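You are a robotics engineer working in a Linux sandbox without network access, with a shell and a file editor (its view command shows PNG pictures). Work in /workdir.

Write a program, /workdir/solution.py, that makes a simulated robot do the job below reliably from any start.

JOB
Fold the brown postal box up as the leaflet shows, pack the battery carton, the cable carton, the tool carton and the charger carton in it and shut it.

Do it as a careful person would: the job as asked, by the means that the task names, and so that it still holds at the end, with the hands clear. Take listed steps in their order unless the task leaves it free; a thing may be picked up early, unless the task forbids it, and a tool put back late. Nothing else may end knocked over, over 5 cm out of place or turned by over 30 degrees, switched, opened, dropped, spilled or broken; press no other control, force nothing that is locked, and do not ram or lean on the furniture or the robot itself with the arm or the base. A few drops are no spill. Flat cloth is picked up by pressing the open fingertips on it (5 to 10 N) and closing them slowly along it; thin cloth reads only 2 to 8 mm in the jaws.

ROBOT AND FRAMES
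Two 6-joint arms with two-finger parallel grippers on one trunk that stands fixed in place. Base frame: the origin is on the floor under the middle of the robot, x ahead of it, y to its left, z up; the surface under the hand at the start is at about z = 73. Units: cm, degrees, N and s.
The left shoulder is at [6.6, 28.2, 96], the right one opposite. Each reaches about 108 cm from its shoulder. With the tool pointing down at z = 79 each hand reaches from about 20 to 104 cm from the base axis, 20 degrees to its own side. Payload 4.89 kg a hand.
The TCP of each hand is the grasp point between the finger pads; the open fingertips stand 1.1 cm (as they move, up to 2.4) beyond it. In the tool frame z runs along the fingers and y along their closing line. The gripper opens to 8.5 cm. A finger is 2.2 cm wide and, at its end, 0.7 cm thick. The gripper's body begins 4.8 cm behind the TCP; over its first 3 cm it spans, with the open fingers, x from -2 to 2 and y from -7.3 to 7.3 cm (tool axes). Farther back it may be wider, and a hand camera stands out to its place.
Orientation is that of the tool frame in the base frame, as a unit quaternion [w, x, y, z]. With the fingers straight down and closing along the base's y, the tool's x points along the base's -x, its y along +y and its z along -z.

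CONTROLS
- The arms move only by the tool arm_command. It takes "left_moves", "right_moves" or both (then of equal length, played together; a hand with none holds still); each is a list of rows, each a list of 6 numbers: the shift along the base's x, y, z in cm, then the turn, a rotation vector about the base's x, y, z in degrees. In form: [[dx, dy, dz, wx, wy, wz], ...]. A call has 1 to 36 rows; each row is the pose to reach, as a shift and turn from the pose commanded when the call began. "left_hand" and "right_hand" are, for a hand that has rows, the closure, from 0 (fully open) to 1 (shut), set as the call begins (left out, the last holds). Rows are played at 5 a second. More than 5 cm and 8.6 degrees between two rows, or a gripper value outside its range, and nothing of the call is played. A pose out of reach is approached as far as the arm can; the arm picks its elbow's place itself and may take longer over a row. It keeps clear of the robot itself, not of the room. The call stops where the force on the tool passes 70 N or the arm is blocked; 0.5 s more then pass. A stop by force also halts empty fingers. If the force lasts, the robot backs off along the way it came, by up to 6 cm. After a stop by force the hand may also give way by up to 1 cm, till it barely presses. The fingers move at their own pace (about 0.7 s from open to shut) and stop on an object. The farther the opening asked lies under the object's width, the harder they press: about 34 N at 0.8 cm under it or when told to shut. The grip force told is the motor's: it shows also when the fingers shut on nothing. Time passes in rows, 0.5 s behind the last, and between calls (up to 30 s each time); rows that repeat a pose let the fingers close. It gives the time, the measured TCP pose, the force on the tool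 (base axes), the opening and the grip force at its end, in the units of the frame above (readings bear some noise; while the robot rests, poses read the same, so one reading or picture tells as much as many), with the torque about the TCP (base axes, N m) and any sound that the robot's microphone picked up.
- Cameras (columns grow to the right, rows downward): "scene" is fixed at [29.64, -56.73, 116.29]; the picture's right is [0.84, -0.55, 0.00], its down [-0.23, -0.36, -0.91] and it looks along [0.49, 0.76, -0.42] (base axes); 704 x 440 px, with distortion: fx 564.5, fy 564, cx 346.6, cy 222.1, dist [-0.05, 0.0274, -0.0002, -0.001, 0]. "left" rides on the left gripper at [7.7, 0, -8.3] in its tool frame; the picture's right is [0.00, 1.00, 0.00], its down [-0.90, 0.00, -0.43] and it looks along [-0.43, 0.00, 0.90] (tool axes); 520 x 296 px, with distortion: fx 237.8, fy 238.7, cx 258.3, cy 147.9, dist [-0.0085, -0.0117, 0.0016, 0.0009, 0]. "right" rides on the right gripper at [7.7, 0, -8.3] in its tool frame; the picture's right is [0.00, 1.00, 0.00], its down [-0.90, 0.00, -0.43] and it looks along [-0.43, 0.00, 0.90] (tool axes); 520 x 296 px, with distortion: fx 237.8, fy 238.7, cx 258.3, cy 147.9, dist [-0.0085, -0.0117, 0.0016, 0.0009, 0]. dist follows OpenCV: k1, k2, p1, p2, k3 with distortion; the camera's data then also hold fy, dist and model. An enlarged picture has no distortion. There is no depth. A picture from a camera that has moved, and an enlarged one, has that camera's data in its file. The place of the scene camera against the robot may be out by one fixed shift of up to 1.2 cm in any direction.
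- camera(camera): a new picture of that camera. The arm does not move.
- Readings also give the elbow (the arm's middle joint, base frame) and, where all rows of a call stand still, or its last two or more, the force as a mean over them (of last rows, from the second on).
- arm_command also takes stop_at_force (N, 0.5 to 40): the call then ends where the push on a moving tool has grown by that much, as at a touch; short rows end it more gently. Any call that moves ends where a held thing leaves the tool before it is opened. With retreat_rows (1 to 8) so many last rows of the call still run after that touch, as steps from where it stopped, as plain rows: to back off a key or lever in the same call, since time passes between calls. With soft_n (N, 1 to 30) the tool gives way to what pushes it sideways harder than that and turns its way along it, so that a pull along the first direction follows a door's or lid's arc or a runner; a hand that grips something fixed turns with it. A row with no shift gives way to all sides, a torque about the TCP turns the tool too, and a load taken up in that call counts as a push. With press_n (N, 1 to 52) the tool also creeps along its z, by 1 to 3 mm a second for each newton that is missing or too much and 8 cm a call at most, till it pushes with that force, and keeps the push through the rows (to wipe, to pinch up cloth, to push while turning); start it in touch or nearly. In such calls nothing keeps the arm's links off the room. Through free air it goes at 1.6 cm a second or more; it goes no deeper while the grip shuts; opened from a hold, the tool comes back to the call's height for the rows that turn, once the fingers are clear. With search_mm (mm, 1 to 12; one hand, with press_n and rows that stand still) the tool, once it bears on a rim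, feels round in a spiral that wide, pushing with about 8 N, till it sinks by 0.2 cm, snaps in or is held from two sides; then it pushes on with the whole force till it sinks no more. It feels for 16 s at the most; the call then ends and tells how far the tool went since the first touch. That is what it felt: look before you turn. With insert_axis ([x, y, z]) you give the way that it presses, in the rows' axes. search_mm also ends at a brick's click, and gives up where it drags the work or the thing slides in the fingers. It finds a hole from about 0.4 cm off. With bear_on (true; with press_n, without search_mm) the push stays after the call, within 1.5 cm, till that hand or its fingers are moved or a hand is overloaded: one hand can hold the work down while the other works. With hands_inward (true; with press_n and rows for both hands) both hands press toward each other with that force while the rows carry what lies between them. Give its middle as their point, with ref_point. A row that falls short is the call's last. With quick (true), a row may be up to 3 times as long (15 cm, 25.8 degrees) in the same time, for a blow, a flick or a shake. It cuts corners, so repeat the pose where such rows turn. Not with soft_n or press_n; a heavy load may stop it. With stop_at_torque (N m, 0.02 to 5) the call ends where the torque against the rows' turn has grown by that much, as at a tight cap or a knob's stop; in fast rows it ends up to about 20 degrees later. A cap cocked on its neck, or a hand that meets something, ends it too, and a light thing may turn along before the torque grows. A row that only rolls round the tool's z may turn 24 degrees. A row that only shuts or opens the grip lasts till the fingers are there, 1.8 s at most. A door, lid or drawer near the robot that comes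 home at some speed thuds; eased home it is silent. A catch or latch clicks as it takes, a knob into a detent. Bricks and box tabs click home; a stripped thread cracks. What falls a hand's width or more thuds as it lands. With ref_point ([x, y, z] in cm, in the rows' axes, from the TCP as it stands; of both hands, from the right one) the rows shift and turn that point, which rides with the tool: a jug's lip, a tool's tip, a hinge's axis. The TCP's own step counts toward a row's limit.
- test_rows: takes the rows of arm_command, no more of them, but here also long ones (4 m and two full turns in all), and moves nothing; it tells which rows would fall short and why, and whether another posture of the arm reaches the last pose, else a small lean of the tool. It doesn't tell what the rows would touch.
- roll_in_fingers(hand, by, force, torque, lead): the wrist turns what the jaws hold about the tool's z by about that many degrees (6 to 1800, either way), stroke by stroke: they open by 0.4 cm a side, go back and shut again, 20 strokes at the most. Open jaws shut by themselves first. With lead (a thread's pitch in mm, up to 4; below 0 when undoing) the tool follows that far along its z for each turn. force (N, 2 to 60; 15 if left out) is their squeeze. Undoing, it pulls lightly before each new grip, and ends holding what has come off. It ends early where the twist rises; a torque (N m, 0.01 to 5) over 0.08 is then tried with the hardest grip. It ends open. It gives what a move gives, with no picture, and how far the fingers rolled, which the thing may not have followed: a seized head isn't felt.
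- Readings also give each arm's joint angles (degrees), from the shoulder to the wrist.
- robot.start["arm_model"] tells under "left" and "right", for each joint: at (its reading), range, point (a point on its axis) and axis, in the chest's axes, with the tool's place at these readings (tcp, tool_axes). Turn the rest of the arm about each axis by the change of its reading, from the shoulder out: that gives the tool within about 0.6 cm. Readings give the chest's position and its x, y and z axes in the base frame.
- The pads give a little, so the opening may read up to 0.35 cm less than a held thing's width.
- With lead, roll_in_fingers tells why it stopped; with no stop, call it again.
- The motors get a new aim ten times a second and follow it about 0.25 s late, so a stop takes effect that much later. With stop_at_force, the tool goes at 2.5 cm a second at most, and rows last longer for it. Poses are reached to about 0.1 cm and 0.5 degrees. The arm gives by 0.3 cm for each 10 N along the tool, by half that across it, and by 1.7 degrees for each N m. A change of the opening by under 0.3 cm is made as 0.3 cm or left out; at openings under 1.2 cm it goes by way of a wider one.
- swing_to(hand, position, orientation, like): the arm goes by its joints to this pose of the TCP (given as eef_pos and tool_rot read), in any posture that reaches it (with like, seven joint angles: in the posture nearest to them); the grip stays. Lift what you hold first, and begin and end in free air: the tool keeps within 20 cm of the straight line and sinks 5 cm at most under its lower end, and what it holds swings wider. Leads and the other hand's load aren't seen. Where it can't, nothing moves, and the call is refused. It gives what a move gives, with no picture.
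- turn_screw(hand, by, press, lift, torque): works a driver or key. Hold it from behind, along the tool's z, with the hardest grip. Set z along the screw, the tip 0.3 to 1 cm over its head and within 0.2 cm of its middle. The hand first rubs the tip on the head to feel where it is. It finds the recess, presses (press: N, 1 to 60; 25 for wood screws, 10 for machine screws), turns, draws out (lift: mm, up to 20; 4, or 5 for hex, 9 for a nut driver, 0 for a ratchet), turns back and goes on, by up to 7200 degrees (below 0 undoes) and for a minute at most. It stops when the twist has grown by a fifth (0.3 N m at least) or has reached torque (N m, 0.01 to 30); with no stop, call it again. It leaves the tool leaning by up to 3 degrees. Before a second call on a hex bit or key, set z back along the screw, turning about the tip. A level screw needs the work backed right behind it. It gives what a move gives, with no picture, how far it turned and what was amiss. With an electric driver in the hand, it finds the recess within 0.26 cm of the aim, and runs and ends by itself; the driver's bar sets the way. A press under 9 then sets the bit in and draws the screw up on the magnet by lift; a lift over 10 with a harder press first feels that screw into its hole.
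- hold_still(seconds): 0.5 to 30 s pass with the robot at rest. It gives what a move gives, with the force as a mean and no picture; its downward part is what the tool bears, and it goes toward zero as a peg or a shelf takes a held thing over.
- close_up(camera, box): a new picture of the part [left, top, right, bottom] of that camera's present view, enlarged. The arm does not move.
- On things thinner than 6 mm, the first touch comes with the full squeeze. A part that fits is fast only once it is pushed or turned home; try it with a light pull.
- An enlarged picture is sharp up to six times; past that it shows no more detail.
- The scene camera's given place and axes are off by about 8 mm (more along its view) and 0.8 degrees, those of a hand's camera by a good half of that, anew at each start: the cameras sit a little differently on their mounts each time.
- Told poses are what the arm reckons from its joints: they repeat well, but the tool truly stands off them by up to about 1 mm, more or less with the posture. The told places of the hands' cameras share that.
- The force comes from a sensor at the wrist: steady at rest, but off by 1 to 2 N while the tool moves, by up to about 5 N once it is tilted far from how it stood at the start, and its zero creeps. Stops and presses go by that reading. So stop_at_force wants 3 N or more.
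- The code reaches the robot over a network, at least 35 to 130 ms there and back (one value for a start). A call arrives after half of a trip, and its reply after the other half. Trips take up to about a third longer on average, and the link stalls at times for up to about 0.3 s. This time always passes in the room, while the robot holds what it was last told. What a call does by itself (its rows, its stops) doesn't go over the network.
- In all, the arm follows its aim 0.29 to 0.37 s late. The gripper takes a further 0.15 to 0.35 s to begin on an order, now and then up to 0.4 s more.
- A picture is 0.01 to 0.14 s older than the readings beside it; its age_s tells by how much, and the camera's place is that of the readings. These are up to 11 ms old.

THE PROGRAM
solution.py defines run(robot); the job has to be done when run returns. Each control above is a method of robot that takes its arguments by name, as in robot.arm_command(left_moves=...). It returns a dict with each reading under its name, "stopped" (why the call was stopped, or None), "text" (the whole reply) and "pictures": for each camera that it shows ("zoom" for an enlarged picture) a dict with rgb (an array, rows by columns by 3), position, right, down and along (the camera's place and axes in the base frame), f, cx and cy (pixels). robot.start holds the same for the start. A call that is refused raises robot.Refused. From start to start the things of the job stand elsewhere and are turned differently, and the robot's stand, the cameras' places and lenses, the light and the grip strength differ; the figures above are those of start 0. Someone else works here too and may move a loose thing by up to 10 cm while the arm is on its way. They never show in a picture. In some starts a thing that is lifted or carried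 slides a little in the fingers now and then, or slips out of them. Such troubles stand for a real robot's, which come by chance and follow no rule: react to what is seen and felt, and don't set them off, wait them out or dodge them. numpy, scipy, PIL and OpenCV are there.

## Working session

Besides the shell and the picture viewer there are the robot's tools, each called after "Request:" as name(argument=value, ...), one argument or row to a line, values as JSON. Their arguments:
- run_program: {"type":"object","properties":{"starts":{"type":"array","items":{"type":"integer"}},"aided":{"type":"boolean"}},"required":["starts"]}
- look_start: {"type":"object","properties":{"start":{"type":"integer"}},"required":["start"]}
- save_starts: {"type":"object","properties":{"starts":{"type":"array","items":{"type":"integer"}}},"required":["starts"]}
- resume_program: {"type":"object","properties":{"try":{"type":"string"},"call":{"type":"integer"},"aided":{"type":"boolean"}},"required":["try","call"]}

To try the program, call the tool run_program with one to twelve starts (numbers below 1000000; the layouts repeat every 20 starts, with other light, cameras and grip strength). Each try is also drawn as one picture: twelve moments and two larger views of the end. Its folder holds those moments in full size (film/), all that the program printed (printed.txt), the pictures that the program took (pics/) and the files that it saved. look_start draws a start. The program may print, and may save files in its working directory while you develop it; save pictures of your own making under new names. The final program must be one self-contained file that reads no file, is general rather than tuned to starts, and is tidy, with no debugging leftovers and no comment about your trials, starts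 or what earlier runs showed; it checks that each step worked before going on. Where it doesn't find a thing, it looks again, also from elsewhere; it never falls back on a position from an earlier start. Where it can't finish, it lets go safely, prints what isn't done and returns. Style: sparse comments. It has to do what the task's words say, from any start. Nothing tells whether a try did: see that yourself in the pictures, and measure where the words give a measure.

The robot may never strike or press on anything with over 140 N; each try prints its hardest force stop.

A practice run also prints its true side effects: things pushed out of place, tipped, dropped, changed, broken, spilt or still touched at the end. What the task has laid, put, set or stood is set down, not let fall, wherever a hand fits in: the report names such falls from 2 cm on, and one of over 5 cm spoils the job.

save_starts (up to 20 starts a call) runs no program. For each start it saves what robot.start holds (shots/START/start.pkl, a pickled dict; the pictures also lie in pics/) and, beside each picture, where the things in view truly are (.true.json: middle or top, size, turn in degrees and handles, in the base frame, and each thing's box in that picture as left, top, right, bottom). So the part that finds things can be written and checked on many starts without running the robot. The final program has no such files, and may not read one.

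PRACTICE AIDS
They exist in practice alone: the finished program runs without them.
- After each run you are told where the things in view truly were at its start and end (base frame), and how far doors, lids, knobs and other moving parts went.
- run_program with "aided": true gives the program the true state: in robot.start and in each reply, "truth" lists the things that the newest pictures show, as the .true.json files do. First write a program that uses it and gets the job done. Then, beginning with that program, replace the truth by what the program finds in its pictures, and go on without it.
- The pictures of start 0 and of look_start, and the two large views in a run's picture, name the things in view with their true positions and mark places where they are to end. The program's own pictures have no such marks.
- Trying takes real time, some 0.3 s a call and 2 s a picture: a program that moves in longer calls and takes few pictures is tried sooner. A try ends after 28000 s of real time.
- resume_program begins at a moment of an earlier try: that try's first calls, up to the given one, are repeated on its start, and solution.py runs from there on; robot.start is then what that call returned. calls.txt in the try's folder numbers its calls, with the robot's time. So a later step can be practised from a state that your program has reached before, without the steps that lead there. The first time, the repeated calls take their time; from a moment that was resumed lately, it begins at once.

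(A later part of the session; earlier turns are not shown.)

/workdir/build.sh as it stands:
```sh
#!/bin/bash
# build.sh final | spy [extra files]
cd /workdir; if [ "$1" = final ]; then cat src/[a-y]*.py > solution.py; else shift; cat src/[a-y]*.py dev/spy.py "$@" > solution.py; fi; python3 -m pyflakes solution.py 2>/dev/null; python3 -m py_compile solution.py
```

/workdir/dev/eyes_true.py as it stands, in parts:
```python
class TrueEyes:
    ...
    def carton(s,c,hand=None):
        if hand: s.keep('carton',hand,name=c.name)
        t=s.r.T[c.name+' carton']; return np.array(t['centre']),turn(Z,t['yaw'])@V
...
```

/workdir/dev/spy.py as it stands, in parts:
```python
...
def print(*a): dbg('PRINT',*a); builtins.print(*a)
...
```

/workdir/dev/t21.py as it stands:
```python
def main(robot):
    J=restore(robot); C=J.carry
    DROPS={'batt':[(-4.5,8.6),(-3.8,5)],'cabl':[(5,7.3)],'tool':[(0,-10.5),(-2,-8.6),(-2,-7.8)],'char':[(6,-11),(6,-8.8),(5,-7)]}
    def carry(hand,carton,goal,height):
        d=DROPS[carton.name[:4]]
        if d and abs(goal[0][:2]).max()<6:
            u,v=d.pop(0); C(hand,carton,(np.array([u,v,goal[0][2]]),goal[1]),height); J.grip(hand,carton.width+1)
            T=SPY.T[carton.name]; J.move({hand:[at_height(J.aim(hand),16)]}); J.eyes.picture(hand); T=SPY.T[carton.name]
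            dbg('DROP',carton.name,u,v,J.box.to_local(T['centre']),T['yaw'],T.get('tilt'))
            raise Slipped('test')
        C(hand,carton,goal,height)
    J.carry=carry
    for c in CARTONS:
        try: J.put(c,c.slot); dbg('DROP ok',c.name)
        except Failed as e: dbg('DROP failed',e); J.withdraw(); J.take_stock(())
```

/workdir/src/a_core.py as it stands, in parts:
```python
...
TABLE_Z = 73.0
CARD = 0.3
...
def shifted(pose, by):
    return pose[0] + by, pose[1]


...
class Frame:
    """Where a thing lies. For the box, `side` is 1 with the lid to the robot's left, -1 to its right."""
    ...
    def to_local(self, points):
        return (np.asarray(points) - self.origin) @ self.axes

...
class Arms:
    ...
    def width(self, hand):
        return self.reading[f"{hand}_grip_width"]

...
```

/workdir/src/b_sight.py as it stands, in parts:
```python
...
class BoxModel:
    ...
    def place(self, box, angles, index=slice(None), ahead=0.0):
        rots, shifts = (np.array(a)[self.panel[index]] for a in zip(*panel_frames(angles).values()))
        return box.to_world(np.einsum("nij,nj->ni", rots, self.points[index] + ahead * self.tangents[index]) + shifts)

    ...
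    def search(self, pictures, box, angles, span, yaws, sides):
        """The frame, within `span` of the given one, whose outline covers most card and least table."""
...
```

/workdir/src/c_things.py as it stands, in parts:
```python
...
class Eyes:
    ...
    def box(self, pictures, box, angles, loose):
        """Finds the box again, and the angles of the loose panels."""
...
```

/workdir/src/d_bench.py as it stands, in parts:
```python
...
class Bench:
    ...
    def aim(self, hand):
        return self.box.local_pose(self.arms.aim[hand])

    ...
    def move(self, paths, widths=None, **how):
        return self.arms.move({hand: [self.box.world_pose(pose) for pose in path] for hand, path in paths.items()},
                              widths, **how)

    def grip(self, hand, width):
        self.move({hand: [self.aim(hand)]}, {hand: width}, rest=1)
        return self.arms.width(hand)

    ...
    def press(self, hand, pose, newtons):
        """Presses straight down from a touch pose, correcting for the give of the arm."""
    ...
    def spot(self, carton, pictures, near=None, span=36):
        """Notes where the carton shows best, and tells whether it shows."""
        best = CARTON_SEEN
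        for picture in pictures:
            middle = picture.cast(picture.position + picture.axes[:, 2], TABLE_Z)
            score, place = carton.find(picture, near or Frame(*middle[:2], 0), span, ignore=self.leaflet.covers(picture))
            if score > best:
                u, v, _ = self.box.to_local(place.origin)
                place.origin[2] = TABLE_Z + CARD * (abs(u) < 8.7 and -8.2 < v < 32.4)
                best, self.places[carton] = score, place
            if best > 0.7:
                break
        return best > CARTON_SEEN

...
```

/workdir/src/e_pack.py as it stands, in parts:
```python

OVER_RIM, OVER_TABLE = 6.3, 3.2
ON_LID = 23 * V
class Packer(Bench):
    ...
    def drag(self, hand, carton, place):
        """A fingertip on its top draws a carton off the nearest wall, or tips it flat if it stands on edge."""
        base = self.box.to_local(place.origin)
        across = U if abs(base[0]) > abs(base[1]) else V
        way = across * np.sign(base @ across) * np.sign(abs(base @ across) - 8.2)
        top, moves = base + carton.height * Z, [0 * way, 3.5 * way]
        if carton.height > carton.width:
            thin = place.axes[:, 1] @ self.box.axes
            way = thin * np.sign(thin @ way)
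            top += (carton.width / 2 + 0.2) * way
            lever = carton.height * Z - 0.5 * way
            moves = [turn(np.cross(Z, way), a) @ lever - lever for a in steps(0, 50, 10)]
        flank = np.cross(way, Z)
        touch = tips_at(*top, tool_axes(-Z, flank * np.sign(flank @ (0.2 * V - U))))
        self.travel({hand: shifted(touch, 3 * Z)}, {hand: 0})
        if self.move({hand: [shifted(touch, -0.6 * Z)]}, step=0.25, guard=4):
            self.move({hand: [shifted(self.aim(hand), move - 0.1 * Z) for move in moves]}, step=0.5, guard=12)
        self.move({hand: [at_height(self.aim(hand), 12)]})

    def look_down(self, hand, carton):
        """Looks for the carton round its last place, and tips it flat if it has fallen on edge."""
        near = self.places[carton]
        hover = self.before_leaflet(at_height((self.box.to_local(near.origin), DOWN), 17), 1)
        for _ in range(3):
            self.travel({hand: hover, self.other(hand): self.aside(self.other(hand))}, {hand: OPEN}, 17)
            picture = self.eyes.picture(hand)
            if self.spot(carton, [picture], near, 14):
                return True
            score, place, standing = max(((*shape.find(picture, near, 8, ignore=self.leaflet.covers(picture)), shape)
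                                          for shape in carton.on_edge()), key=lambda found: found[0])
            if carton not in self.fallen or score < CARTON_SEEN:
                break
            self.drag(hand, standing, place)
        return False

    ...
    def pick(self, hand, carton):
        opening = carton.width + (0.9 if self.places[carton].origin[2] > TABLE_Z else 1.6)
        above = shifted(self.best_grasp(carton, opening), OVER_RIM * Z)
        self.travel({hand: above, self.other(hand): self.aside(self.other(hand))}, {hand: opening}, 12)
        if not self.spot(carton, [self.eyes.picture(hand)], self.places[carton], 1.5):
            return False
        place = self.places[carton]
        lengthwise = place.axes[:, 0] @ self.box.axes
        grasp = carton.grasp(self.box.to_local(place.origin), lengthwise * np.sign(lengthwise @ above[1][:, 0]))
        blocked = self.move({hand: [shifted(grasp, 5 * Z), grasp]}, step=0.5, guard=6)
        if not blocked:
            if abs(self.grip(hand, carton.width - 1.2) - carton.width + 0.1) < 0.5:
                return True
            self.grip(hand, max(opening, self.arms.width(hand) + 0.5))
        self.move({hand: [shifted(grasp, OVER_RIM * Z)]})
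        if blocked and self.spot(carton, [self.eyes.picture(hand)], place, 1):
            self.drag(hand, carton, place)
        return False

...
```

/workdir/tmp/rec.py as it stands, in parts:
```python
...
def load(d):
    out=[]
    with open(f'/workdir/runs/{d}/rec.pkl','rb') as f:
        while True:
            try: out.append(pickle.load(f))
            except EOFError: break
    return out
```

```bash
cd /workdir && cat src/b_sight.py src/c_things.py
```

```text
CARD_WARMTH = 0.44


def hand_spheres(width):
    """Spheres (x, y, z, radius) in the tool frame that cover a hand and its wrist."""
    tip, half = fingertip_reach(width), width / 2
    finger = [(half + 0.4, tip - 0.5, 1.3), (half + 0.5, tip - 1.8, 1.4), (half + 0.8, tip - 3.3, 1.7),
              (half + 1.4, tip - 5.2, 2.2), (half / 2 + 2.6, -5.8, 2.6)]
    return np.array([(0, side * y, z, radius) for y, z, radius in finger for side in (-1, 1)]
                    + [(0, 0, -8.8, 4.5), (0, 0, -12.5, 4.8), (8.1, 0, -10, 3.3), (-3.5, 0, -11, 3.3),
                       (0, 0, -17, 5), (0, 0, -22, 6), (0, 0, -27, 6.5)])


class Picture:
    """A picture with its camera. Card is told from the grey table by its warmth, log(red / blue)."""

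    def __init__(self, data, hand, hands, grey=None):
        self.hand, self.data = hand, data
        self.focal = np.array([data["f"], data.get("fy", data["f"])])
        self.centre = np.array([data["cx"], data["cy"]])
        self.dist = np.asarray(data.get("dist", np.zeros(5)), float)
        self.mount(np.zeros(6))
        self.rgb = cv2.GaussianBlur(data["rgb"].astype(np.float32), (0, 0), 0.7)
        red, green, blue = np.moveaxis(np.log(self.rgb + 6), 2, 0)
        self.warmth, self.greenness, self.light = red - blue, green - (red + blue) / 2, (red + green + blue) / 3
        self.balance(grey)
        self.seen = np.ones(red.shape, np.float32)
        self.sight = self.rays(np.dstack(np.meshgrid(np.arange(red.shape[1]), np.arange(red.shape[0]))))
        for name, (position, axes), width in hands:
            for *centre, radius in hand_spheres(width)[:10 if name == hand else None]:
                to = position + axes @ centre - self.position
                self.seen[self.sight @ to > np.sqrt(max(to @ to - (radius + 0.25) ** 2, 0))] = 0

    def balance(self, grey):
        if grey is None:
            counts = np.histogram(self.warmth[self.light > 4], 120, (-0.35, 0.85))[0]
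            counts = np.convolve(counts, np.hanning(11), "same")
            warmth = -0.345 + 0.01 * np.argmax(counts[:-44] * counts[44:])
            grey = warmth, np.median(self.greenness[abs(self.warmth - warmth - CARD_WARMTH) < 0.05]) - 0.035
        self.grey = grey
        self.warmth -= grey[0]
        self.greenness -= grey[1]
        self.brown = self.rgb[..., 0] + 6 - np.float32(np.exp(grey[0])) * (self.rgb[..., 2] + 6)
        self.card = (np.clip((self.warmth - 0.25) / 0.08, -1, 1)
                     * ((abs(self.warmth - 0.25) < 0.6) & (abs(self.greenness) < 0.17)))

    def mount(self, error):
        """Sets how far the camera sits off its told place: a shift and a turn in its own axes."""
        told = np.column_stack([self.data[key] for key in ("right", "down", "along")])
        self.position, self.axes = self.data["position"] + told @ error[:3], told @ turn(error[3:], 1)

    def _distorted(self, xy):
        k1, k2, p1, p2, k3 = self.dist
        x, y = xy[..., 0], xy[..., 1]
        r2 = np.minimum(x * x + y * y, 2.0)
        gain = 1 + r2 * (k1 + r2 * (k2 + r2 * k3))
        return np.stack([x * gain + 2 * p1 * x * y + p2 * (r2 + 2 * x * x),
                         y * gain + 2 * p2 * x * y + p1 * (r2 + 2 * y * y)], -1)

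    def pixels(self, points):
        local = (points - self.position) @ self.axes
        return self._distorted(np.clip(local[..., :2] / np.maximum(local[..., 2:], 0.5), -30, 30)) * self.focal + self.centre

    def rays(self, pixels):
        xy = seen = (pixels - self.centre) / self.focal
        for _ in range(6):
            xy = xy + seen - self._distorted(xy)
        rays = np.concatenate([xy, np.ones_like(xy[..., :1])], -1) @ self.axes.T
        return rays / np.linalg.norm(rays, axis=-1, keepdims=True)

    def cast(self, points, z):
        """Where the lines of sight through the points meet a level plane."""
        sight = points - self.position
        return self.position + sight * (z - self.position[2]) / sight[..., 2:]

    @staticmethod
    def sample(layer, pixels):
        flat = pixels.astype(np.float32).reshape(len(pixels), -1, 2)
        return cv2.remap(layer, flat, None, cv2.INTER_LINEAR).reshape(pixels.shape[:-1] + layer.shape[2:])


def along_outline(outline, spacing=0.5):
    """Evenly spaced points on a polygon, clear of its corners, and the direction of the edge at each."""
    points, tangents = [], []
    for a, b in zip(outline, np.roll(outline, -1, 0)):
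        count = max(round(np.linalg.norm(b - a) / spacing), 1)
        points += [a + (b - a) * (k + 0.5) / count for k in range(count)]
        tangents += [unit(b - a)] * count
    return np.array(points), np.array(tangents)


class BoxModel:
    """The box as a picture shows it, for a frame and the angles of its folds."""
    FACES = (-CARD / 2 * Z, CARD / 2 * Z)

    def __init__(self):
        parts = [(i, *along_outline(panel.outline + face)) for i, panel in enumerate(PANELS.values())
                 for face in self.FACES]
        self.panel = np.concatenate([[i] * len(points) for i, points, _ in parts])
        self.points, self.tangents = (np.concatenate([part[k] for part in parts]) for k in (1, 2))

    def place(self, box, angles, index=slice(None), ahead=0.0):
        rots, shifts = (np.array(a)[self.panel[index]] for a in zip(*panel_frames(angles).values()))
        return box.to_world(np.einsum("nij,nj->ni", rots, self.points[index] + ahead * self.tangents[index]) + shifts)

    def draw(self, shape, project, box, angles):
        mask = np.zeros(shape, np.uint8)
        for name, (rot, shift) in panel_frames(angles).items():
            a, b = (np.int32(16 * project(box.to_world((PANELS[name].outline + face) @ rot.T + shift)))
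                    for face in self.FACES)
            for polygon in [a, b, *np.stack([a, b, np.roll(b, 1, 0), np.roll(a, 1, 0)], 1)]:
                cv2.fillPoly(mask, [polygon], 1, shift=4)
        return mask.astype(np.float32)

    def matches(self, picture, box, angles, reach):
        """Pairs the model's outline with the card's edges nearby: (samples, pixels, normals, samples in view)."""
        mask = self.draw(np.multiply(picture.seen.shape, 2), lambda p: 2 * picture.pixels(p), box, angles)
        pixels = picture.pixels(self.place(box, angles))
        normals = (picture.pixels(self.place(box, angles, ahead=0.1)) - pixels) @ [[0, 1], [-1, 0]]
        normals /= np.linalg.norm(normals, axis=1, keepdims=True) + 1e-9
        normals[picture.sample(mask, 2 * (pixels + 1.5 * normals)) > 0.5] *= -1

        def across(layer, offsets, scale=1):
            return picture.sample(layer, scale * (pixels[:, None] + normals[:, None] * np.asarray(offsets)[:, None]))

        offsets = np.arange(-reach - 3, reach + 3.1, 0.5)
        outline = (across(mask, [0.9, 2, 3, 4], 2).max(1) < 0.5) & (across(picture.seen, [-4, 0, 4]).min(1) > 0.9)
        brown, card, seen = (across(layer, offsets) for layer in (picture.brown, picture.card, picture.seen))
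        fall = brown[:, 4:-8] - brown[:, 8:-4]
        edge = (card[:, :-12] > 0.3) & (card[:, 12:] < -0.3) & (seen[:, :-12] > 0.9) & (seen[:, 12:] > 0.9)
        edge[:, 1:-1] &= (fall[:, 1:-1] >= fall[:, :-2]) & (fall[:, 1:-1] > fall[:, 2:])
        edge[:, [0, -1]] = False
        index = np.flatnonzero(outline & edge.any(1))
        best = np.where(edge, fall, -np.inf)[index].argmax(1)
        before, peak, after = (fall[index, best + k] for k in (-1, 0, 1))
        offset = offsets[best + 6] + 0.25 * (after - before) / (2 * peak - before - after)
        return index, pixels[index] + offset[:, None] * normals[index], normals[index], outline.sum()

    def search(self, pictures, box, angles, span, yaws, sides):
        """The frame, within `span` of the given one, whose outline covers most card and least table."""
        cell, half = 0.6, 62
        cells = int(span / cell) + half
        grid = box.origin + cell * np.dstack([*np.meshgrid(*[np.arange(-cells, cells + 1)] * 2), np.zeros([2 * cells + 1] * 2)])
        maps = [picture.sample(picture.card * picture.seen, picture.pixels(grid)) for picture in pictures]
        best = -np.inf, box
        for side in sides:
            for yaw in yaws:
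                frame = Frame(*box.origin[:2], yaw, side)
                score = sum(cv2.matchTemplate(card, self.draw(
                    [2 * half + 1] * 2, lambda p: (picture.cast(p, TABLE_Z) - box.origin)[:, :2] / cell + half,
                    frame, angles), cv2.TM_CCORR) for picture, card in zip(pictures, maps))
                _, top, _, place = cv2.minMaxLoc(score)
                if top > best[0]:
                    best = top, Frame(*(box.origin[:2] + cell * (np.array(place) + half - cells)), yaw, side)
        return best[1]

    def scan(self, pictures, box, angles, loose):
        """Rough angles of the loose panels; where the outline doesn't tell, the expected ones stay."""
        angles = dict(angles)
        for name in loose:
            expected = angles.get(name, 0)
            angles[name] = max([expected, *range(-12, 97, 4)], key=lambda a: -0.7 * abs(a - expected) + sum(
                np.vdot(self.draw(p.seen.shape, p.pixels, box, {**angles, name: a}), p.card * p.seen) for p in pictures))
        return angles

    def fit(self, pictures, box, angles, loose=(), mounts=None, reaches=(6, 3, 2)):
        """Refines the frame and the loose angles, and with `mounts` also how the cameras sit.

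        Also gives the share of the outline in view that lies on an edge of card.
        """
        hands, angles = list(mounts or ()), dict(angles)
        expected = np.r_[box.origin[:2], box.yaw, [angles.get(name, 0) for name in loose], np.zeros(6 * len(hands))]
        spread = np.r_[1, 1, 3, [6] * len(loose), [0.12, 0.12, 0.3, 0.2, 0.2, 0.2] * len(hands)]
        state = np.r_[expected[:3 + len(loose)], *(mounts[hand] for hand in hands)]

        def apply(x):
            angles.update(zip(loose, x[3:]))
            for hand, error in zip(hands, x[3 + len(loose):].reshape(-1, 6)):
                mounts[hand] = error
            for picture in pictures if hands else ():
                picture.mount(mounts[picture.hand])
            return Frame(*x[:3], box.side)

        def misses(x):
            frame = apply(x)
            return np.concatenate([((picture.pixels(self.place(frame, angles, index)) - pixels) * normals).sum(1)
                                   for picture, (index, pixels, normals, _) in zip(pictures, found)])

        for reach in reaches:
            frame = apply(state)
            found = [self.matches(picture, frame, angles, reach) for picture in pictures]
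            state = least_squares(lambda x: np.r_[misses(x), np.repeat((x - expected) / spread / 4, 16)], state,
                                  loss="soft_l1", f_scale=0.25 * reach, x_scale=spread, ftol=1e-4).x
        share = (abs(misses(state)) < 1.5).sum() / (sum(match[3] for match in found) + 10)
        return apply(state), angles, share


def level_grid(frame, span, cell, z=0.0):
    """World points of a square grid about a frame's origin; its rows count along u, its columns along v."""
    ticks = cell * np.arange(-round(span / cell), round(span / cell) + 1)
    return frame.to_world(np.stack(np.meshgrid(ticks, ticks, [z], indexing="ij"), -1)[:, :, 0])


def softened(contrast):
    return contrast / (abs(contrast) + 0.12)


def whiteness(picture):
    layer = picture.light - 3 * abs(picture.warmth - 0.1) - 2 * abs(picture.greenness)
    return np.maximum(layer, np.percentile(picture.light, 75) - 1.0)


class Leaflet(Frame):
    """The standing leaflet: the origin is the middle of its foot, and it leans back along u."""
    HALF_WIDTH, HEIGHT = 21.0, 26.5
    FACING = np.array([-cos(30), 0, sin(30)])

    @classmethod
    def find(cls, pictures, near):
        """Looks for the lower edge of the paper: (score, leaflet)."""
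        cell = 0.25
        grid = level_grid(Frame(*near[:2], 0), 55, cell)
        views = np.array([p.sample(np.dstack([whiteness(p), p.seen]), p.pixels(grid)) for p in pictures])
        step, seen = (np.roll(views, -2, 1) + [-1, 1] * np.roll(views, 2, 1)).transpose(3, 0, 1, 2)
        edge = np.float32((softened(step) * (seen > 1.98)).sum(0) / ((seen > 1.98).sum(0) + 0.1))
        best = -np.inf, None
        for yaw in steps(-15, 15, 0.5):
            u, v, _ = np.moveaxis(abs(Frame(0, 0, yaw).to_local(level_grid(Frame(0, 0, 0), 26, cell))), 2, 0)
            line = np.float32(np.maximum(1 - u / cell, 0) * np.sign(cls.HALF_WIDTH - v))
            score = cv2.filter2D(edge, -1, line / line[line > 0].sum()) * (abs(grid - near) < [15, 28, 1]).all(2)
            if score.max() > best[0]:
                best = score.max(), cls(*grid.reshape(-1, 3)[score.argmax(), :2], yaw)
        return best

    def covers(self, picture):
        eye, rays = self.to_local(picture.position), picture.sight @ self.axes
        hits = eye - rays * (eye @ self.FACING / np.minimum(rays @ self.FACING, -1e-6))[..., None]
        return (abs(hits[..., 1]) < self.HALF_WIDTH) & (hits[..., 2] > 0) & (hits[..., 2] < self.HEIGHT)

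    def clearance(self, points):
        points = self.to_local(points)
        before = np.maximum(points @ self.FACING, points[..., 2] - self.HEIGHT)
        beside = abs(points[..., 1]) - self.HALF_WIDTH
        return np.where((before > 0) & (beside > 0), np.hypot(before, beside), np.maximum(before, beside))


def edge_share(view, axis, offset, length, cell):
    """For each cell, how clearly the view falls off outward along a line of this length and offset."""
    band = max(0.3, 2 * cell)
    reach = round((abs(offset) + 1.3 * band) / cell)
    inside = (abs(offset) - np.sign(offset) * cell * np.arange(-reach, reach + 1)) / band
    kernel = inside * np.exp(-2 * inside ** 2)
    kernel -= kernel.mean()
    fall = cv2.filter2D(view, -1, np.expand_dims(2 * kernel / abs(kernel).sum(), 1 - axis))
    return cv2.blur(softened(fall), (int(0.9 * length / cell) | 1, 1)[::1 - 2 * axis])


class Carton:
    """Its length lies along its frame's u. `likeness` makes a layer that is higher on it than around it."""

    def __init__(self, name, size, slot, likeness):
        self.name, self.likeness = name, likeness
        self.length, self.width, self.height = size
        self.slot = np.array([*slot, CARD])
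        self.outline = rectangle(-0.5, 0.5, -0.5, 0.5) * size

    def on_edge(self):
        """The carton as it is when it stands on one of its narrow faces."""
        return [Carton(self.name, (length, self.height, height), self.slot[:2], self.likeness)
                for length, height in ((self.length, self.width), (self.width, self.length))]

    def grasp(self, base, camera_side=-U):
        return tips_at(*base[:2], base[2] + self.height - 1.25, tool_axes(-Z, camera_side), self.width)

    def _best(self, picture, layer, near, span, cell, twists):
        best = -np.inf, near
        for yaw in near.yaw + twists:
            frame = Frame(*near.origin[:2], yaw, z=near.origin[2])
            grid = level_grid(frame, span + 5, cell)
            foot, top = (picture.sample(layer, picture.pixels(grid + z * Z)) for z in (0, self.height))
            to_camera = (picture.position - grid) @ frame.axes
            sides = []
            for axis, across, along in ((0, self.length, self.width), (1, self.width, self.length)):
                for offset in (-across / 2, across / 2):
                    upper, lower = (edge_share(view, axis, offset, along, cell) for view in (top, foot))
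                    sides.append(np.maximum(upper, lower * (to_camera[..., axis] / offset > 1)))
            score = (np.mean(sides, 0) + np.min(sides, 0)) / 2 * (np.linalg.norm(grid - near.origin, axis=2) <= span)
            if score.max() > best[0]:
                best = score.max(), Frame(*grid.reshape(-1, 3)[score.argmax(), :2], yaw, z=near.origin[2])
        return best

    def find(self, picture, near, span, twist=90, ignore=None):
        """The place within `span` of a frame at which all four edges show best: (score, frame)."""
        layer = np.float32(self.likeness(picture))
        if ignore is not None:
            layer[ignore] = layer.min()
        near = self._best(picture, layer, near, span, 0.3, steps(-twist, twist, 10))[1]
        return self._best(picture, layer, near, 0.7, 0.08, steps(-twist, twist, 15) / 11)


# The slots leave room for the fingers beside the cartons packed before.
CARTONS = (
    Carton("battery carton", (7.4, 4.8, 1.7), (-3.8, 3.2),
           lambda p: 3 * np.clip(p.greenness - np.maximum(p.warmth, 0) / 2, 0, 0.3)),
    Carton("cable carton", (6.6, 4.2, 2.0), (4.2, 3.4),
           lambda p: 2 * np.clip(-p.warmth - abs(p.greenness), 0, 0.5)),
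    Carton("tool carton", (8.4, 3.4, 1.8), (-3.25, -2.7),
           lambda p: 3 * np.clip(np.minimum(p.greenness, p.warmth / 2), 0, 0.3)),
    Carton("charger carton", (5.4, 4.4, 2.4), (4.7, -2.7), whiteness))


class Eyes:
    """The hand cameras, with what is known of their mounts and colour casts."""

    def __init__(self, arms):
        self.arms, self.model = arms, BoxModel()
        self.mounts = {hand: np.zeros(6) for hand in HANDS}
        self.greys = {}

    def picture(self, hand):
        data = self.arms.robot.camera(camera=hand)["pictures"][hand]
        hands = [(name, self.arms.pose(name), self.arms.width(name)) for name in HANDS]
        picture = Picture(data, hand, hands, self.greys.get(hand))
        picture.mount(self.mounts[hand])
        return picture

    def calibrate(self, pictures, box):
        """Fits the flat blank and the cameras' mounts together."""
        mounts = {hand: np.zeros(6) for hand in HANDS}
        box, _, share = self.model.fit(pictures, box, {}, (), mounts, (10, 6, 3, 2))
        if share < 0.8:
            raise Failed("the flat box is not in sight")
        self.mounts = mounts
        self.greys = {hand: np.median([p.grey for p in pictures if p.hand == hand], 0) for hand in HANDS}
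        return box

    def box(self, pictures, box, angles, loose):
        """Finds the box again, and the angles of the loose panels."""
        def fit(start):
            return self.model.fit(pictures, start, self.model.scan(pictures, start, angles, loose), loose)

        best = fit(box)
        if best[2] < 0.8:
            found = self.model.search(pictures, box, angles, 16, box.yaw + steps(-45, 45, 3), [box.side])
            best = max(best, fit(found), key=lambda result: result[2])
        if best[2] < 0.5:
            raise Failed("the box is not in sight")
        return best[:2]
```

```bash
cd /workdir && cat src/a_core.py
```

```text
"""Folds the postal box, packs the four cartons and shuts the lid.

Box frame: u across the box, away from the robot; v from the front wall to the lid;
z up from the table; the origin is the middle of the bottom. Units: cm, degrees, N.
"""
import re
from contextlib import suppress

import cv2
import numpy as np
from scipy.optimize import least_squares
from scipy.spatial.transform import Rotation

U, V, Z = np.eye(3)
HANDS = ("left", "right")
TABLE_Z = 73.0
CARD = 0.3
OPEN = 8.52


class Failed(Exception):
    """A step did not work."""


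class Slipped(Failed):
    """The carried thing is no longer in the fingers."""


def unit(a):
    a = np.asarray(a, float)
    return a / np.linalg.norm(a)


def sin(degrees):
    return np.sin(np.radians(degrees))


def cos(degrees):
    return np.cos(np.radians(degrees))


def turn(axis, degrees):
    return Rotation.from_rotvec(np.radians(degrees) * np.asarray(axis, float)).as_matrix()


def rotvec(matrix):
    return np.degrees(Rotation.from_matrix(matrix).as_rotvec())


def tool_axes(fingers, camera_side):
    z = unit(fingers)
    x = unit(camera_side - z * np.dot(camera_side, z))
    return np.column_stack([x, np.cross(z, x), z])


def leaning(toward, degrees, camera_side=-U):
    """Tool axes with the fingers down and the wrist leaning to a level direction."""
    return turn(np.cross(Z, unit(toward)), degrees) @ tool_axes(-Z, camera_side)


def steps(start, end, size):
    return np.linspace(start, end, int(np.ceil(abs(end - start) / size)) + 1)


def fingertip_reach(width):
    """How far the fingertips stand beyond the TCP at this opening."""
    return np.sqrt(5.75 ** 2 - (width / 2 - 0.57) ** 2) - 3.32


def tip_corners(width=0.0):
    return np.array([[x, y * (width / 2 + 0.7), fingertip_reach(width)]
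                     for x in (-1.1, 1.1) for y in (-1, 1)])


def tips_at(u, v, z, axes, width=0.0):
    """Pose with the middle of the fingertips over (u, v) and their lowest point at z."""
    corners = tip_corners(width) @ axes.T
    middle = corners.mean(0)
    return np.array([u - middle[0], v - middle[1], z - corners[:, 2].min()]), axes


def shifted(pose, by):
    return pose[0] + by, pose[1]


def at_height(pose, z):
    return np.array([pose[0][0], pose[0][1], z]), pose[1]


class Panel:
    """A panel of the flat blank; `out` points from its crease to its free edge."""

    def __init__(self, parent, crease, out, outline):
        self.parent = parent
        self.crease = np.array([*crease, CARD / 2])
        self.out = np.asarray(out, float)
        self.outline = np.array([[u, v, CARD / 2] for u, v in outline])


def rectangle(u0, u1, v0, v1):
    return np.array([[u0, v0, 0], [u1, v0, 0], [u1, v1, 0], [u0, v1, 0]], float)


def both_halves(half):
    return half + [(-u, v) for u, v in reversed(half)]


def blank_panels():
    panels = {
        "bottom": Panel(None, (0, 0), V, both_halves([(8.65, -8.16), (8.65, 8.16)])),
        "front wall": Panel("bottom", (0, -8.16), -V, both_halves([(8.7, -8.16), (8.7, -13.07)])),
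        "wall top": Panel("front wall", (0, -13.07), -V, both_halves([(8.35, -13.07), (8.35, -13.76)])),
        "inner wall": Panel("wall top", (0, -13.76), -V, both_halves(
            [(8.35, -13.76), (8.0, -18.5), (6.5, -18.5), (6.2, -18.76), (3.3, -18.76), (3.0, -18.5)])),
        "back wall": Panel("bottom", (0, 8.16), V, both_halves([(8.7, 8.16), (8.7, 13.06)])),
        "lid": Panel("back wall", (0, 13.06), V, both_halves([(8.19, 13.06), (8.19, 28.35)])),
        "flap": Panel("lid", (0, 28.35), V, both_halves([(7.7, 28.35), (6.6, 32.4)])),
    }
    for name, s in (("near", -1), ("far", 1)):
        def add(part, parent, crease, out, outline):
            panels[f"{name} {part}"] = Panel(parent, (s * crease[0], crease[1]), out,
                                             [(s * u, v) for u, v in outline])
        add("side", "bottom", (8.65, 0), s * U, [(8.65, -7.82), (13.52, -7.82), (13.52, 7.82), (8.65, 7.82)])
        add("front ear", f"{name} side", (8.65, -7.82), -V,
            [(8.95, -7.82), (13.3, -7.82), (13.3, -12.05), (12.2, -13.85), (8.95, -13.85)])
        add("back ear", f"{name} side", (8.65, 7.82), V,
            [(8.95, 7.82), (13.3, 7.82), (13.3, 11.5), (12.3, 13.35), (8.95, 13.35)])
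        add("wing", "lid", (8.19, 0), s * U,
            [(8.19, 13.65), (9.2, 13.9), (10.65, 15.25), (11.62, 16.83), (12.27, 18.2), (12.27, 26.07), (8.19, 27.7)])
    return panels


PANELS = blank_panels()


def panel_frames(angles):
    """For each panel (R, t), taking its flat points to where they are with these folds."""
    frames = {}
    for name, panel in PANELS.items():
        rot, shift = frames.get(panel.parent, (np.eye(3), np.zeros(3)))
        fold = turn(np.cross(panel.out, Z), angles.get(name, 0.0))
        frames[name] = rot @ fold, shift + rot @ (panel.crease - fold @ panel.crease)
    return frames


class Crease:
    """The arc of one panel, with the panels that carry it folded by `angles`."""

    def __init__(self, name, angles=None):
        panel = PANELS[name]
        rot, shift = panel_frames(angles or {})[panel.parent]
        self.origin, self.out, self.up = rot @ panel.crease + shift, rot @ panel.out, rot @ Z
        self.inward = -panel.out

    def along(self, angle):
        return cos(angle) * self.out + sin(angle) * self.up

    def normal(self, angle):
        return self.along(angle + 90)

    def outside(self, angle, radius):
        return self.origin + radius * self.along(angle) - CARD / 2 * self.normal(angle)


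class Frame:
    """Where a thing lies. For the box, `side` is 1 with the lid to the robot's left, -1 to its right."""

    def __init__(self, x, y, yaw, side=1, z=TABLE_Z):
        self.origin, self.yaw, self.side = np.array([x, y, z], float), yaw, side
        self.axes = turn(Z, yaw) @ np.diag([1, side, 1])

    def to_world(self, points):
        return np.asarray(points) @ self.axes.T + self.origin

    def to_local(self, points):
        return (np.asarray(points) - self.origin) @ self.axes

    def world_pose(self, pose):
        return self.to_world(pose[0]), self.axes @ pose[1] @ np.diag([1, self.side, 1])

    def local_pose(self, pose):
        return self.to_local(pose[0]), self.axes.T @ pose[1] @ np.diag([1, self.side, 1])


class Arms:
    """Plays lists of absolute poses (position, axes) and keeps the newest readings."""

    def __init__(self, robot):
        self.robot = robot
        self.reading = robot.start
        self.aim = {hand: self.pose(hand) for hand in HANDS}
        self.zero = {hand: np.zeros(3) for hand in HANDS}
        self.clicks = 0

    def pose(self, hand):
        w, x, y, z = self.reading[f"{hand}_tool_rot"]
        return np.array(self.reading[f"{hand}_eef_pos"]), Rotation.from_quat([x, y, z, w]).as_matrix()

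    def force(self, hand):
        return self.reading.get(f"{hand}_mean force", self.reading[f"{hand}_ft_force"]) - self.zero[hand]

    def settle(self, hand):
        """In free air: makes up for a pose that is off its aim and zeroes the force."""
        goal, here = self.aim[hand], self.pose(hand)
        if np.linalg.norm(goal[0] - here[0]) > 0.2 or np.linalg.norm(rotvec(goal[1] @ here[1].T)) > 1.2:
            self.aim[hand] = here
            self.move({hand: [goal]}, rest=2)
        self.zero[hand] = self.zero[hand] + self.force(hand)

    def width(self, hand):
        return self.reading[f"{hand}_grip_width"]

    def _rows(self, paths, step, rest):
        rows = {hand: [] for hand in paths}
        last = {hand: self.aim[hand] for hand in paths}
        for i in range(max(map(len, paths.values()))):
            goals = {hand: path[min(i, len(path) - 1)] for hand, path in paths.items()}
            legs = {hand: (goal[0] - last[hand][0], rotvec(goal[1] @ last[hand][1].T))
                    for hand, goal in goals.items()}
            count = int(max(max(np.linalg.norm(shift) / step, np.linalg.norm(spin) / 8.3)
                            for shift, spin in legs.values())) + 1
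            for hand, (shift, spin) in legs.items():
                rows[hand] += [(last[hand][0] + shift * k / count, turn(spin, k / count) @ last[hand][1])
                               for k in range(1, count + 1)]
            last = goals
        return {hand: poses + poses[-1:] * rest for hand, poses in rows.items()}

    def move(self, paths, widths=None, step=4.5, rest=0, carrying=False, guard=None):
        """Both paths advance waypoint by waypoint; `rest` rows stand still at the end.

        With a `guard` force the move ends at a touch, and tells whether it did.
        """
        rows = self._rows(paths, step, rest)
        options = {f"{hand}_hand": float(np.clip(1 - width / OPEN, 0, 1)) for hand, width in (widths or {}).items()}
        if guard:
            options["stop_at_force"] = guard
        stops = 0
        while all(rows.values()):
            moves = {f"{hand}_moves": [np.r_[p - self.aim[hand][0], rotvec(axes @ self.aim[hand][1].T)].tolist()
                                       for p, axes in poses[:36]] for hand, poses in rows.items()}
            self.reading = self.robot.arm_command(**moves, **options)
            self.clicks += (self.reading.get("heard") or "").count("click")
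            why = self.reading["stopped"] or next((key for key in self.reading if "out of reach" in key), None)
            if not why:
                self.aim.update({hand: poses[:36][-1] for hand, poses in rows.items()})
                rows = {hand: poses[36:] for hand, poses in rows.items()}
                continue
            before, self.aim = self.aim, {hand: self.pose(hand) for hand in HANDS}
            stops += 1
            lost = "left the tool" in why
            if lost and carrying:
                raise Slipped(why)
            if guard and not lost and self.reading["stopped"]:
                return True
            if not lost or stops > 4:
                raise Failed(why)
            # Card that springs away from a finger ends a call like a lost load does.
            row = re.search(r"row (\d+)", why)
            done = int(row.group(1)) - 1 if row else 0
            rows = self._rows({hand: rows[hand][done:] or rows[hand][-1:] if hand in rows else [before[hand]]
                               for hand in HANDS}, max(step, 1.5), 0)
        return False
```

```bash
cd /workdir && sed -n 1,80p dev/spy.py | cut -c1-200; grep -h "put.pick.grip" runs/03[67]_start*/log.txt | grep -oE "\|[0-9]\.[0-9]\)" | sort | uniq -c
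```

```text
import builtins, pickle, sys, time
LOG=open("log.txt","w",buffering=1)
def dbg(*a): builtins.print(*a,file=LOG)
def print(*a): dbg('PRINT',*a); builtins.print(*a)
np.set_printoptions(precision=2,suppress=True,linewidth=200)
SH={'left side':'Ls','right side':'Rs','left front ear':'LFe','right front ear':'RFe','left back ear':'LBe','right back ear':'RBe','front wall':'F','wall top':'T','inner wall':'I','back wall':'B','lid
def where():
    f=sys._getframe(2); out=[]
    while f and f.f_code.co_name not in ('attempt','run','main'):
        if f.f_code.co_name not in ('move','<lambda>','<listcomp>','<genexpr>','f','w'): out.append(f.f_code.co_name)
        f=f.f_back
    return '.'.join(out[:3][::-1])
class Spy:
    def __init__(s,robot):
        s._r=robot; s.start=robot.start; s.Refused=robot.Refused; s.n=0; s.T={}; s.last=robot.start; s.note(robot.start); s.prev={}; s.sounds=[]; s.pos={}
        global SPY; SPY=s; pickle.dump(robot.start,open('start.pkl','wb'))
    def note(s,r):
        t=r.get('truth',[]); t=t.get('things',[]) if isinstance(t,dict) else t
        for x in t: s.T[x['name']]=x; x['n']=s.n
    def __getattr__(s,name):
        def f(**kw):
            r=getattr(s._r,name)(**kw); s.n+=1; s.note(r)
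            if 'left_eef_pos' in r: s.last=r
            with open('rec.pkl','ab') as fh: pickle.dump((s.n,name,kw,{k:v for k,v in r.items() if k!='pictures'}),fh)
            if name=='arm_command':
                s.sounds+=[l[:120] for l in r['text'].split('\n') if not l.startswith(('left_','right_','chest','clock','stops so')) and 'joints allow' not in l]; s.state(where())
            if name=='camera':
                J=JOB; fr=lambda b:(*b.origin[:2],b.yaw,b.side,b.origin[2])
                with open('looks.pkl','ab') as fh: pickle.dump(dict(kind=where(),hand=kw['camera'],reply=r,n=s.n,T=dict(s.T),box=fr(J.box),angles=dict(J.angles),mounts=J.eyes.mounts,greys=J.eyes.greys
            return r
        return f
    def state(s,tag=''):
        b=s.T.get('brown postal box')
        a={v:round(s.T['brown postal box '+k]['now']) for k,v in SH.items() if 'brown postal box '+k in s.T}
        ch=' '.join(f'{k}={v}' for k,v in a.items() if abs(v-s.prev.get(k,0))>0)
        s.prev.update({k:v for k,v in a.items() if abs(v-s.prev.get(k,0))>0})
        for k,t in s.T.items():
            if k.endswith(('carton','leaflet')) or k=='brown postal box':
                p=np.r_[t['centre'],t['yaw']/10,t.get('tilt',0)/10]
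                if abs(p-s.pos.get(k,p+1)).max()>.15: ch+=' %s[%.1f %.1f %.1f %.0f%s]'%(k[:4],*t['centre'],t['yaw'],' tilt%d'%t['tilt'] if t.get('tilt') else ''); s.pos[k]=p
        L=s.last
        dbg(f"#{s.n} t={L['clock']:.0f} {tag}:",ch,*[h[0].upper()+'(%.0f %.0f %.0f|%.1f)'%(*L[h+'_ft_force'],L[h+'_grip_width']) for h in HANDS],*s.sounds); s.sounds=[]
def wrap(cls,name,after):
    g=getattr(cls,name)
    def w(self,*a,**k):
        r=g(self,*a,**k); after(self,r,*a); return r
    setattr(cls,name,w)
def _job(self,r,*a):
    global JOB; JOB=self
def _fit(self,r,P,b0,ang,loose=(),*a):
    b,ang,share=r; t=SPY.T.get('brown postal box')
    dbg('  FIT',where(),'%.2f [%.1f %.1f %.1f]'%(share,*b.origin[:2],b.yaw),'err %s'%(b.origin-t['centre'])[:2] if t else '',' '.join(''.join(x[0] for x in n.split())+'=%.0f'%ang[n] for n in loose))
def _find(self,r,*a):
    t=SPY.T.get(self.name); dbg('  FIND',where(),self.name[:4],'%.2f'%r[0],r[1].origin,'%.0f'%r[1].yaw,'err %s'%(r[1].origin+[0,0,self.height/2]-t['centre']) if t else '')
wrap(Bench,'__init__',_job); wrap(BoxModel,'fit',_fit); wrap(Carton,'find',_find)
_run=run
def run(robot):
    try: globals().get('main',_run)(Spy(robot))
    except Exception:
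        import traceback; dbg('CRASH',traceback.format_exc()[-900:])
     17 |3.4)
     10 |4.1)
      6 |4.2)
     18 |4.4)
      2 |4.5)
     17 |4.8)
     66 |8.5)
```

```bash
cd /workdir && python3 - <<'E'
import re
p='src/e_pack.py'; s=open(p).read()
s=s.replace("OVER_RIM, OVER_TABLE = 6.3, 3.2","RIM, OVER_RIM, OVER_TABLE = 5.2, 6.3, 3.2")
s=s.replace("""            self.move({hand: [shifted(self.aim(hand), move - 0.1 * Z) for move in moves]}, step=0.5, guard=12)
""","""            self.press(hand, self.aim(hand), 5)
            self.move({hand: [shifted(self.aim(hand), move) for move in moves]}, step=0.5, guard=15)
""")
s=s.replace("""            if self.spot(carton, [picture], near, 14):
                return True
            score,""","""            if any(self.spot(carton, [picture], Frame(*near.origin[:2], near.yaw, z=z), 14)
                   for z in (min(near.origin[2], TABLE_Z + CARD), TABLE_Z + RIM)[:1 + (carton in self.fallen)]):
                return True
            score,""")
s=s.replace("""        blocked = self.move({hand: [shifted(grasp, 5 * Z), grasp]}, step=0.5, guard=6)
        if not blocked:
            if abs(self.grip(hand, carton.width - 1.2) - carton.width + 0.1) < 0.5:
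                return True
            self.grip(hand, max(opening, self.arms.width(hand) + 0.5))
        self.move({hand: [shifted(grasp, OVER_RIM * Z)]})
        if blocked and self.spot""","""        at_wall = self.move({hand: [shifted(grasp, 5 * Z), grasp]}, step=0.5, guard=6)
        if not at_wall:
            excess = self.grip(hand, carton.width - 1.2) - carton.width
            if -0.6 < excess < 0.2:
                return True
            at_wall = excess > 0
            self.grip(hand, max(opening, self.arms.width(hand) + 0.5))
        self.move({hand: [shifted(grasp, OVER_RIM * Z)]})
        if at_wall and self.spot""")
open(p,'w').write(s)
p='src/d_bench.py'; s=open(p).read()
s=s.replace("""                u, v, _ = self.box.to_local(place.origin)
                place.origin[2] = TABLE_Z + CARD * (abs(u) < 8.7 and -8.2 < v < 32.4)
""","""                u, v, z = self.box.to_local(place.origin)
                if z < 1:
                    place.origin[2] = TABLE_Z + CARD * (abs(u) < 8.7 and -8.2 < v < 32.4)
""")
open(p,'w').write(s)
E
python3 - <<'E'
import pickle,glob,re
W={'batt':4.8,'cabl':4.2,'tool':3.4,'char':4.4}
ex=[]
for d in sorted(glob.glob('/workdir/runs/03[567]_start*')):
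    try: L=open(d+'/log.txt').read().split('\n')
    except: continue
    ns={};name=None
    for l in L:
        m=re.search(r'FIND \S*pick.spot (\w{4})',l)
        if m: name=m.group(1)
        m=re.match(r'#(\d+) .*pick.grip',l)
        if m: ns[int(m.group(1))]=name
    f=open(d+'/rec.pkl','rb')
    while 1:
        try: n,nm,kw,r=pickle.load(f)
        except EOFError: break
        if n in ns:
            h='left' if 'left_moves' in kw else 'right'
            ex.append(round(r[h+'_grip_width']-W[ns[n]],2))
print(sorted(ex))
E
./build.sh spy dev/res.py dev/t21.py
```

```text
[-0.09, -0.09, -0.08, -0.08, -0.08, -0.08, -0.08, -0.08, -0.08, -0.07, -0.07, -0.07, -0.07, -0.06, -0.05, -0.04, -0.04, -0.03, -0.03, -0.02, -0.02, -0.02, -0.02, -0.01, -0.01, -0.01, -0.01, -0.01, -0.01, -0.01, -0.01, -0.01, -0.01, -0.01, -0.01, -0.01, -0.01, -0.01, -0.01, -0.01, -0.01, -0.01, -0.01, -0.01, 0.0, 0.0, 0.0, 0.0, 0.0, 0.0, 0.0, 0.0, 0.0, 0.0, 0.0, 0.0, 0.0, 0.0, 0.0, 0.0, 0.0, 0.0, 0.0, 0.0, 0.0, 0.0, 0.0, 0.0, 0.0, 0.0, 0.0, 0.0, 0.0, 0.01, 0.01, 0.01, 0.01, 0.01, 0.01, 0.01, 0.01, 0.01, 0.01, 0.01, 0.01, 0.01, 0.02, 0.02, 0.02]
```

Request:
resume_program(
  try="039_start17",
  call=208,
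  aided=true,
)

```text
start 17: the program ran to its end; ended at 999 s after 282 calls; force stops 0; side effects: none; picture: runs/042_start17/film.png
truly, at the start (base frame, cm): brown postal box middle [63.1, -13.4, 73.1], turned -4.0 degrees; battery carton middle [51.3, 31.3, 73.8], turned 71.0 degrees; brown postal box inside top [63.1, -13.2, 73.3], turned -4.0 degrees; cable carton middle [65.5, 30.4, 74.0], turned 18.0 degrees; tool carton middle [65.3, -46.3, 73.9], turned -164.0 degrees; charger carton middle [81.2, -35.0, 74.2], turned 138.0 degrees; brown postal box inner wall middle [61.9, -29.5, 73.1], turned to 0.0 degrees (shut 90.0, open 0.0); brown postal box wall top middle [62.1, -26.7, 73.1], turned to -0.0 degrees (shut 90.0, open 0.0); brown postal box front wall middle [62.3, -24.0, 73.1], turned to -0.0 degrees (shut 90.0, open 0.0); brown postal box right front ear middle [73.4, -24.9, 73.1], turned to -0.0 degrees (shut 90.0, open 0.0); brown postal box left lid wing middle [54.5, 8.4, 73.1], turned to 0.0 degrees (shut 90.0, open 0.0); brown postal box lid flap middle [65.2, 16.9, 73.1], turned to 0.0 degrees (shut 90.0, open 0.0); brown postal box lid middle [64.5, 7.3, 73.1], turned to 0.0 degrees (shut 90.0, open 0.0); brown postal box left front ear middle [51.2, -23.3, 73.1], turned to -0.0 degrees (shut 90.0, open 0.0); new screen middle [62.5, -59.5, 74.0], turned -90.0 degrees; red pressure pad middle [71.5, -59.5, 74.3], turned -90.0 degrees
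truly, at the end (base frame, cm): brown postal box middle [63.0, -19.9, 73.1], turned 1.0 degrees; battery carton middle [59.2, -14.9, 74.1], turned -90.0 degrees; brown postal box inside top [63.0, -19.7, 73.3], turned 1.0 degrees; cable carton middle [67.4, -16.3, 74.3], turned -87.0 degrees; tool carton middle [60.0, -22.6, 74.2], turned 91.0 degrees; charger carton middle [67.8, -22.3, 74.5], turned -89.0 degrees; brown postal box wall top middle [63.2, -27.8, 78.0], turned to 93.0 degrees (shut 90.0, open 0.0); brown postal box right side middle [71.7, -19.7, 75.6], turned to 89.6 degrees (shut 90.0, open 0.0); brown postal box inner wall middle [63.2, -27.4, 75.6], turned to 86.2 degrees (shut 90.0, open 0.0); brown postal box front wall middle [63.2, -28.1, 75.6], turned to 89.4 degrees (shut 90.0, open 0.0); brown postal box right back ear middle [68.8, -11.6, 75.6], turned to 82.3 degrees (shut 90.0, open 0.0); brown postal box left side middle [54.4, -20.1, 75.6], turned to 89.9 degrees (shut 90.0, open 0.0); brown postal box left back ear middle [56.9, -12.2, 75.6], turned to 89.4 degrees (shut 90.0, open 0.0); brown postal box back wall middle [62.8, -9.3, 73.2], turned to 0.0 degrees (shut 90.0, open 0.0); brown postal box lid flap middle [62.3, 10.4, 73.2], turned to 0.0 degrees (shut 90.0, open 0.0); brown postal box lid middle [62.5, 0.8, 73.2], turned to -0.0 degrees (shut 90.0, open 0.0)
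truly, parts that move: brown postal box inner wall turns from 90 (shut) to 0 (open) degrees: 0 at the start, 0 to 86.2 on the way, 86.2 at the end; brown postal box wall top turns from 90 (shut) to 0 (open) degrees: -0 at the start, -0 to 93.2 on the way, 93 at the end; brown postal box front wall turns from 90 (shut) to 0 (open) degrees: -0 at the start, -0 to 89.5 on the way, 89.4 at the end; brown postal box right front ear turns from 90 (shut) to 0 (open) degrees: -0 at the start, -0 to -0 on the way, -0 at the end; brown postal box left lid wing turns from 90 (shut) to 0 (open) degrees: 0 at the start, 0 to 0 on the way, 0 at the end; brown postal box lid flap turns from 90 (shut) to 0 (open) degrees: 0 at the start, 0 to 0 on the way, 0 at the end; brown postal box lid turns from 90 (shut) to 0 (open) degrees: 0 at the start, -0.2 to 0 on the way, -0 at the end; brown postal box left front ear turns from 90 (shut) to 0 (open) degrees: -0 at the start, -0 to 89.6 on the way, 89.6 at the end
```

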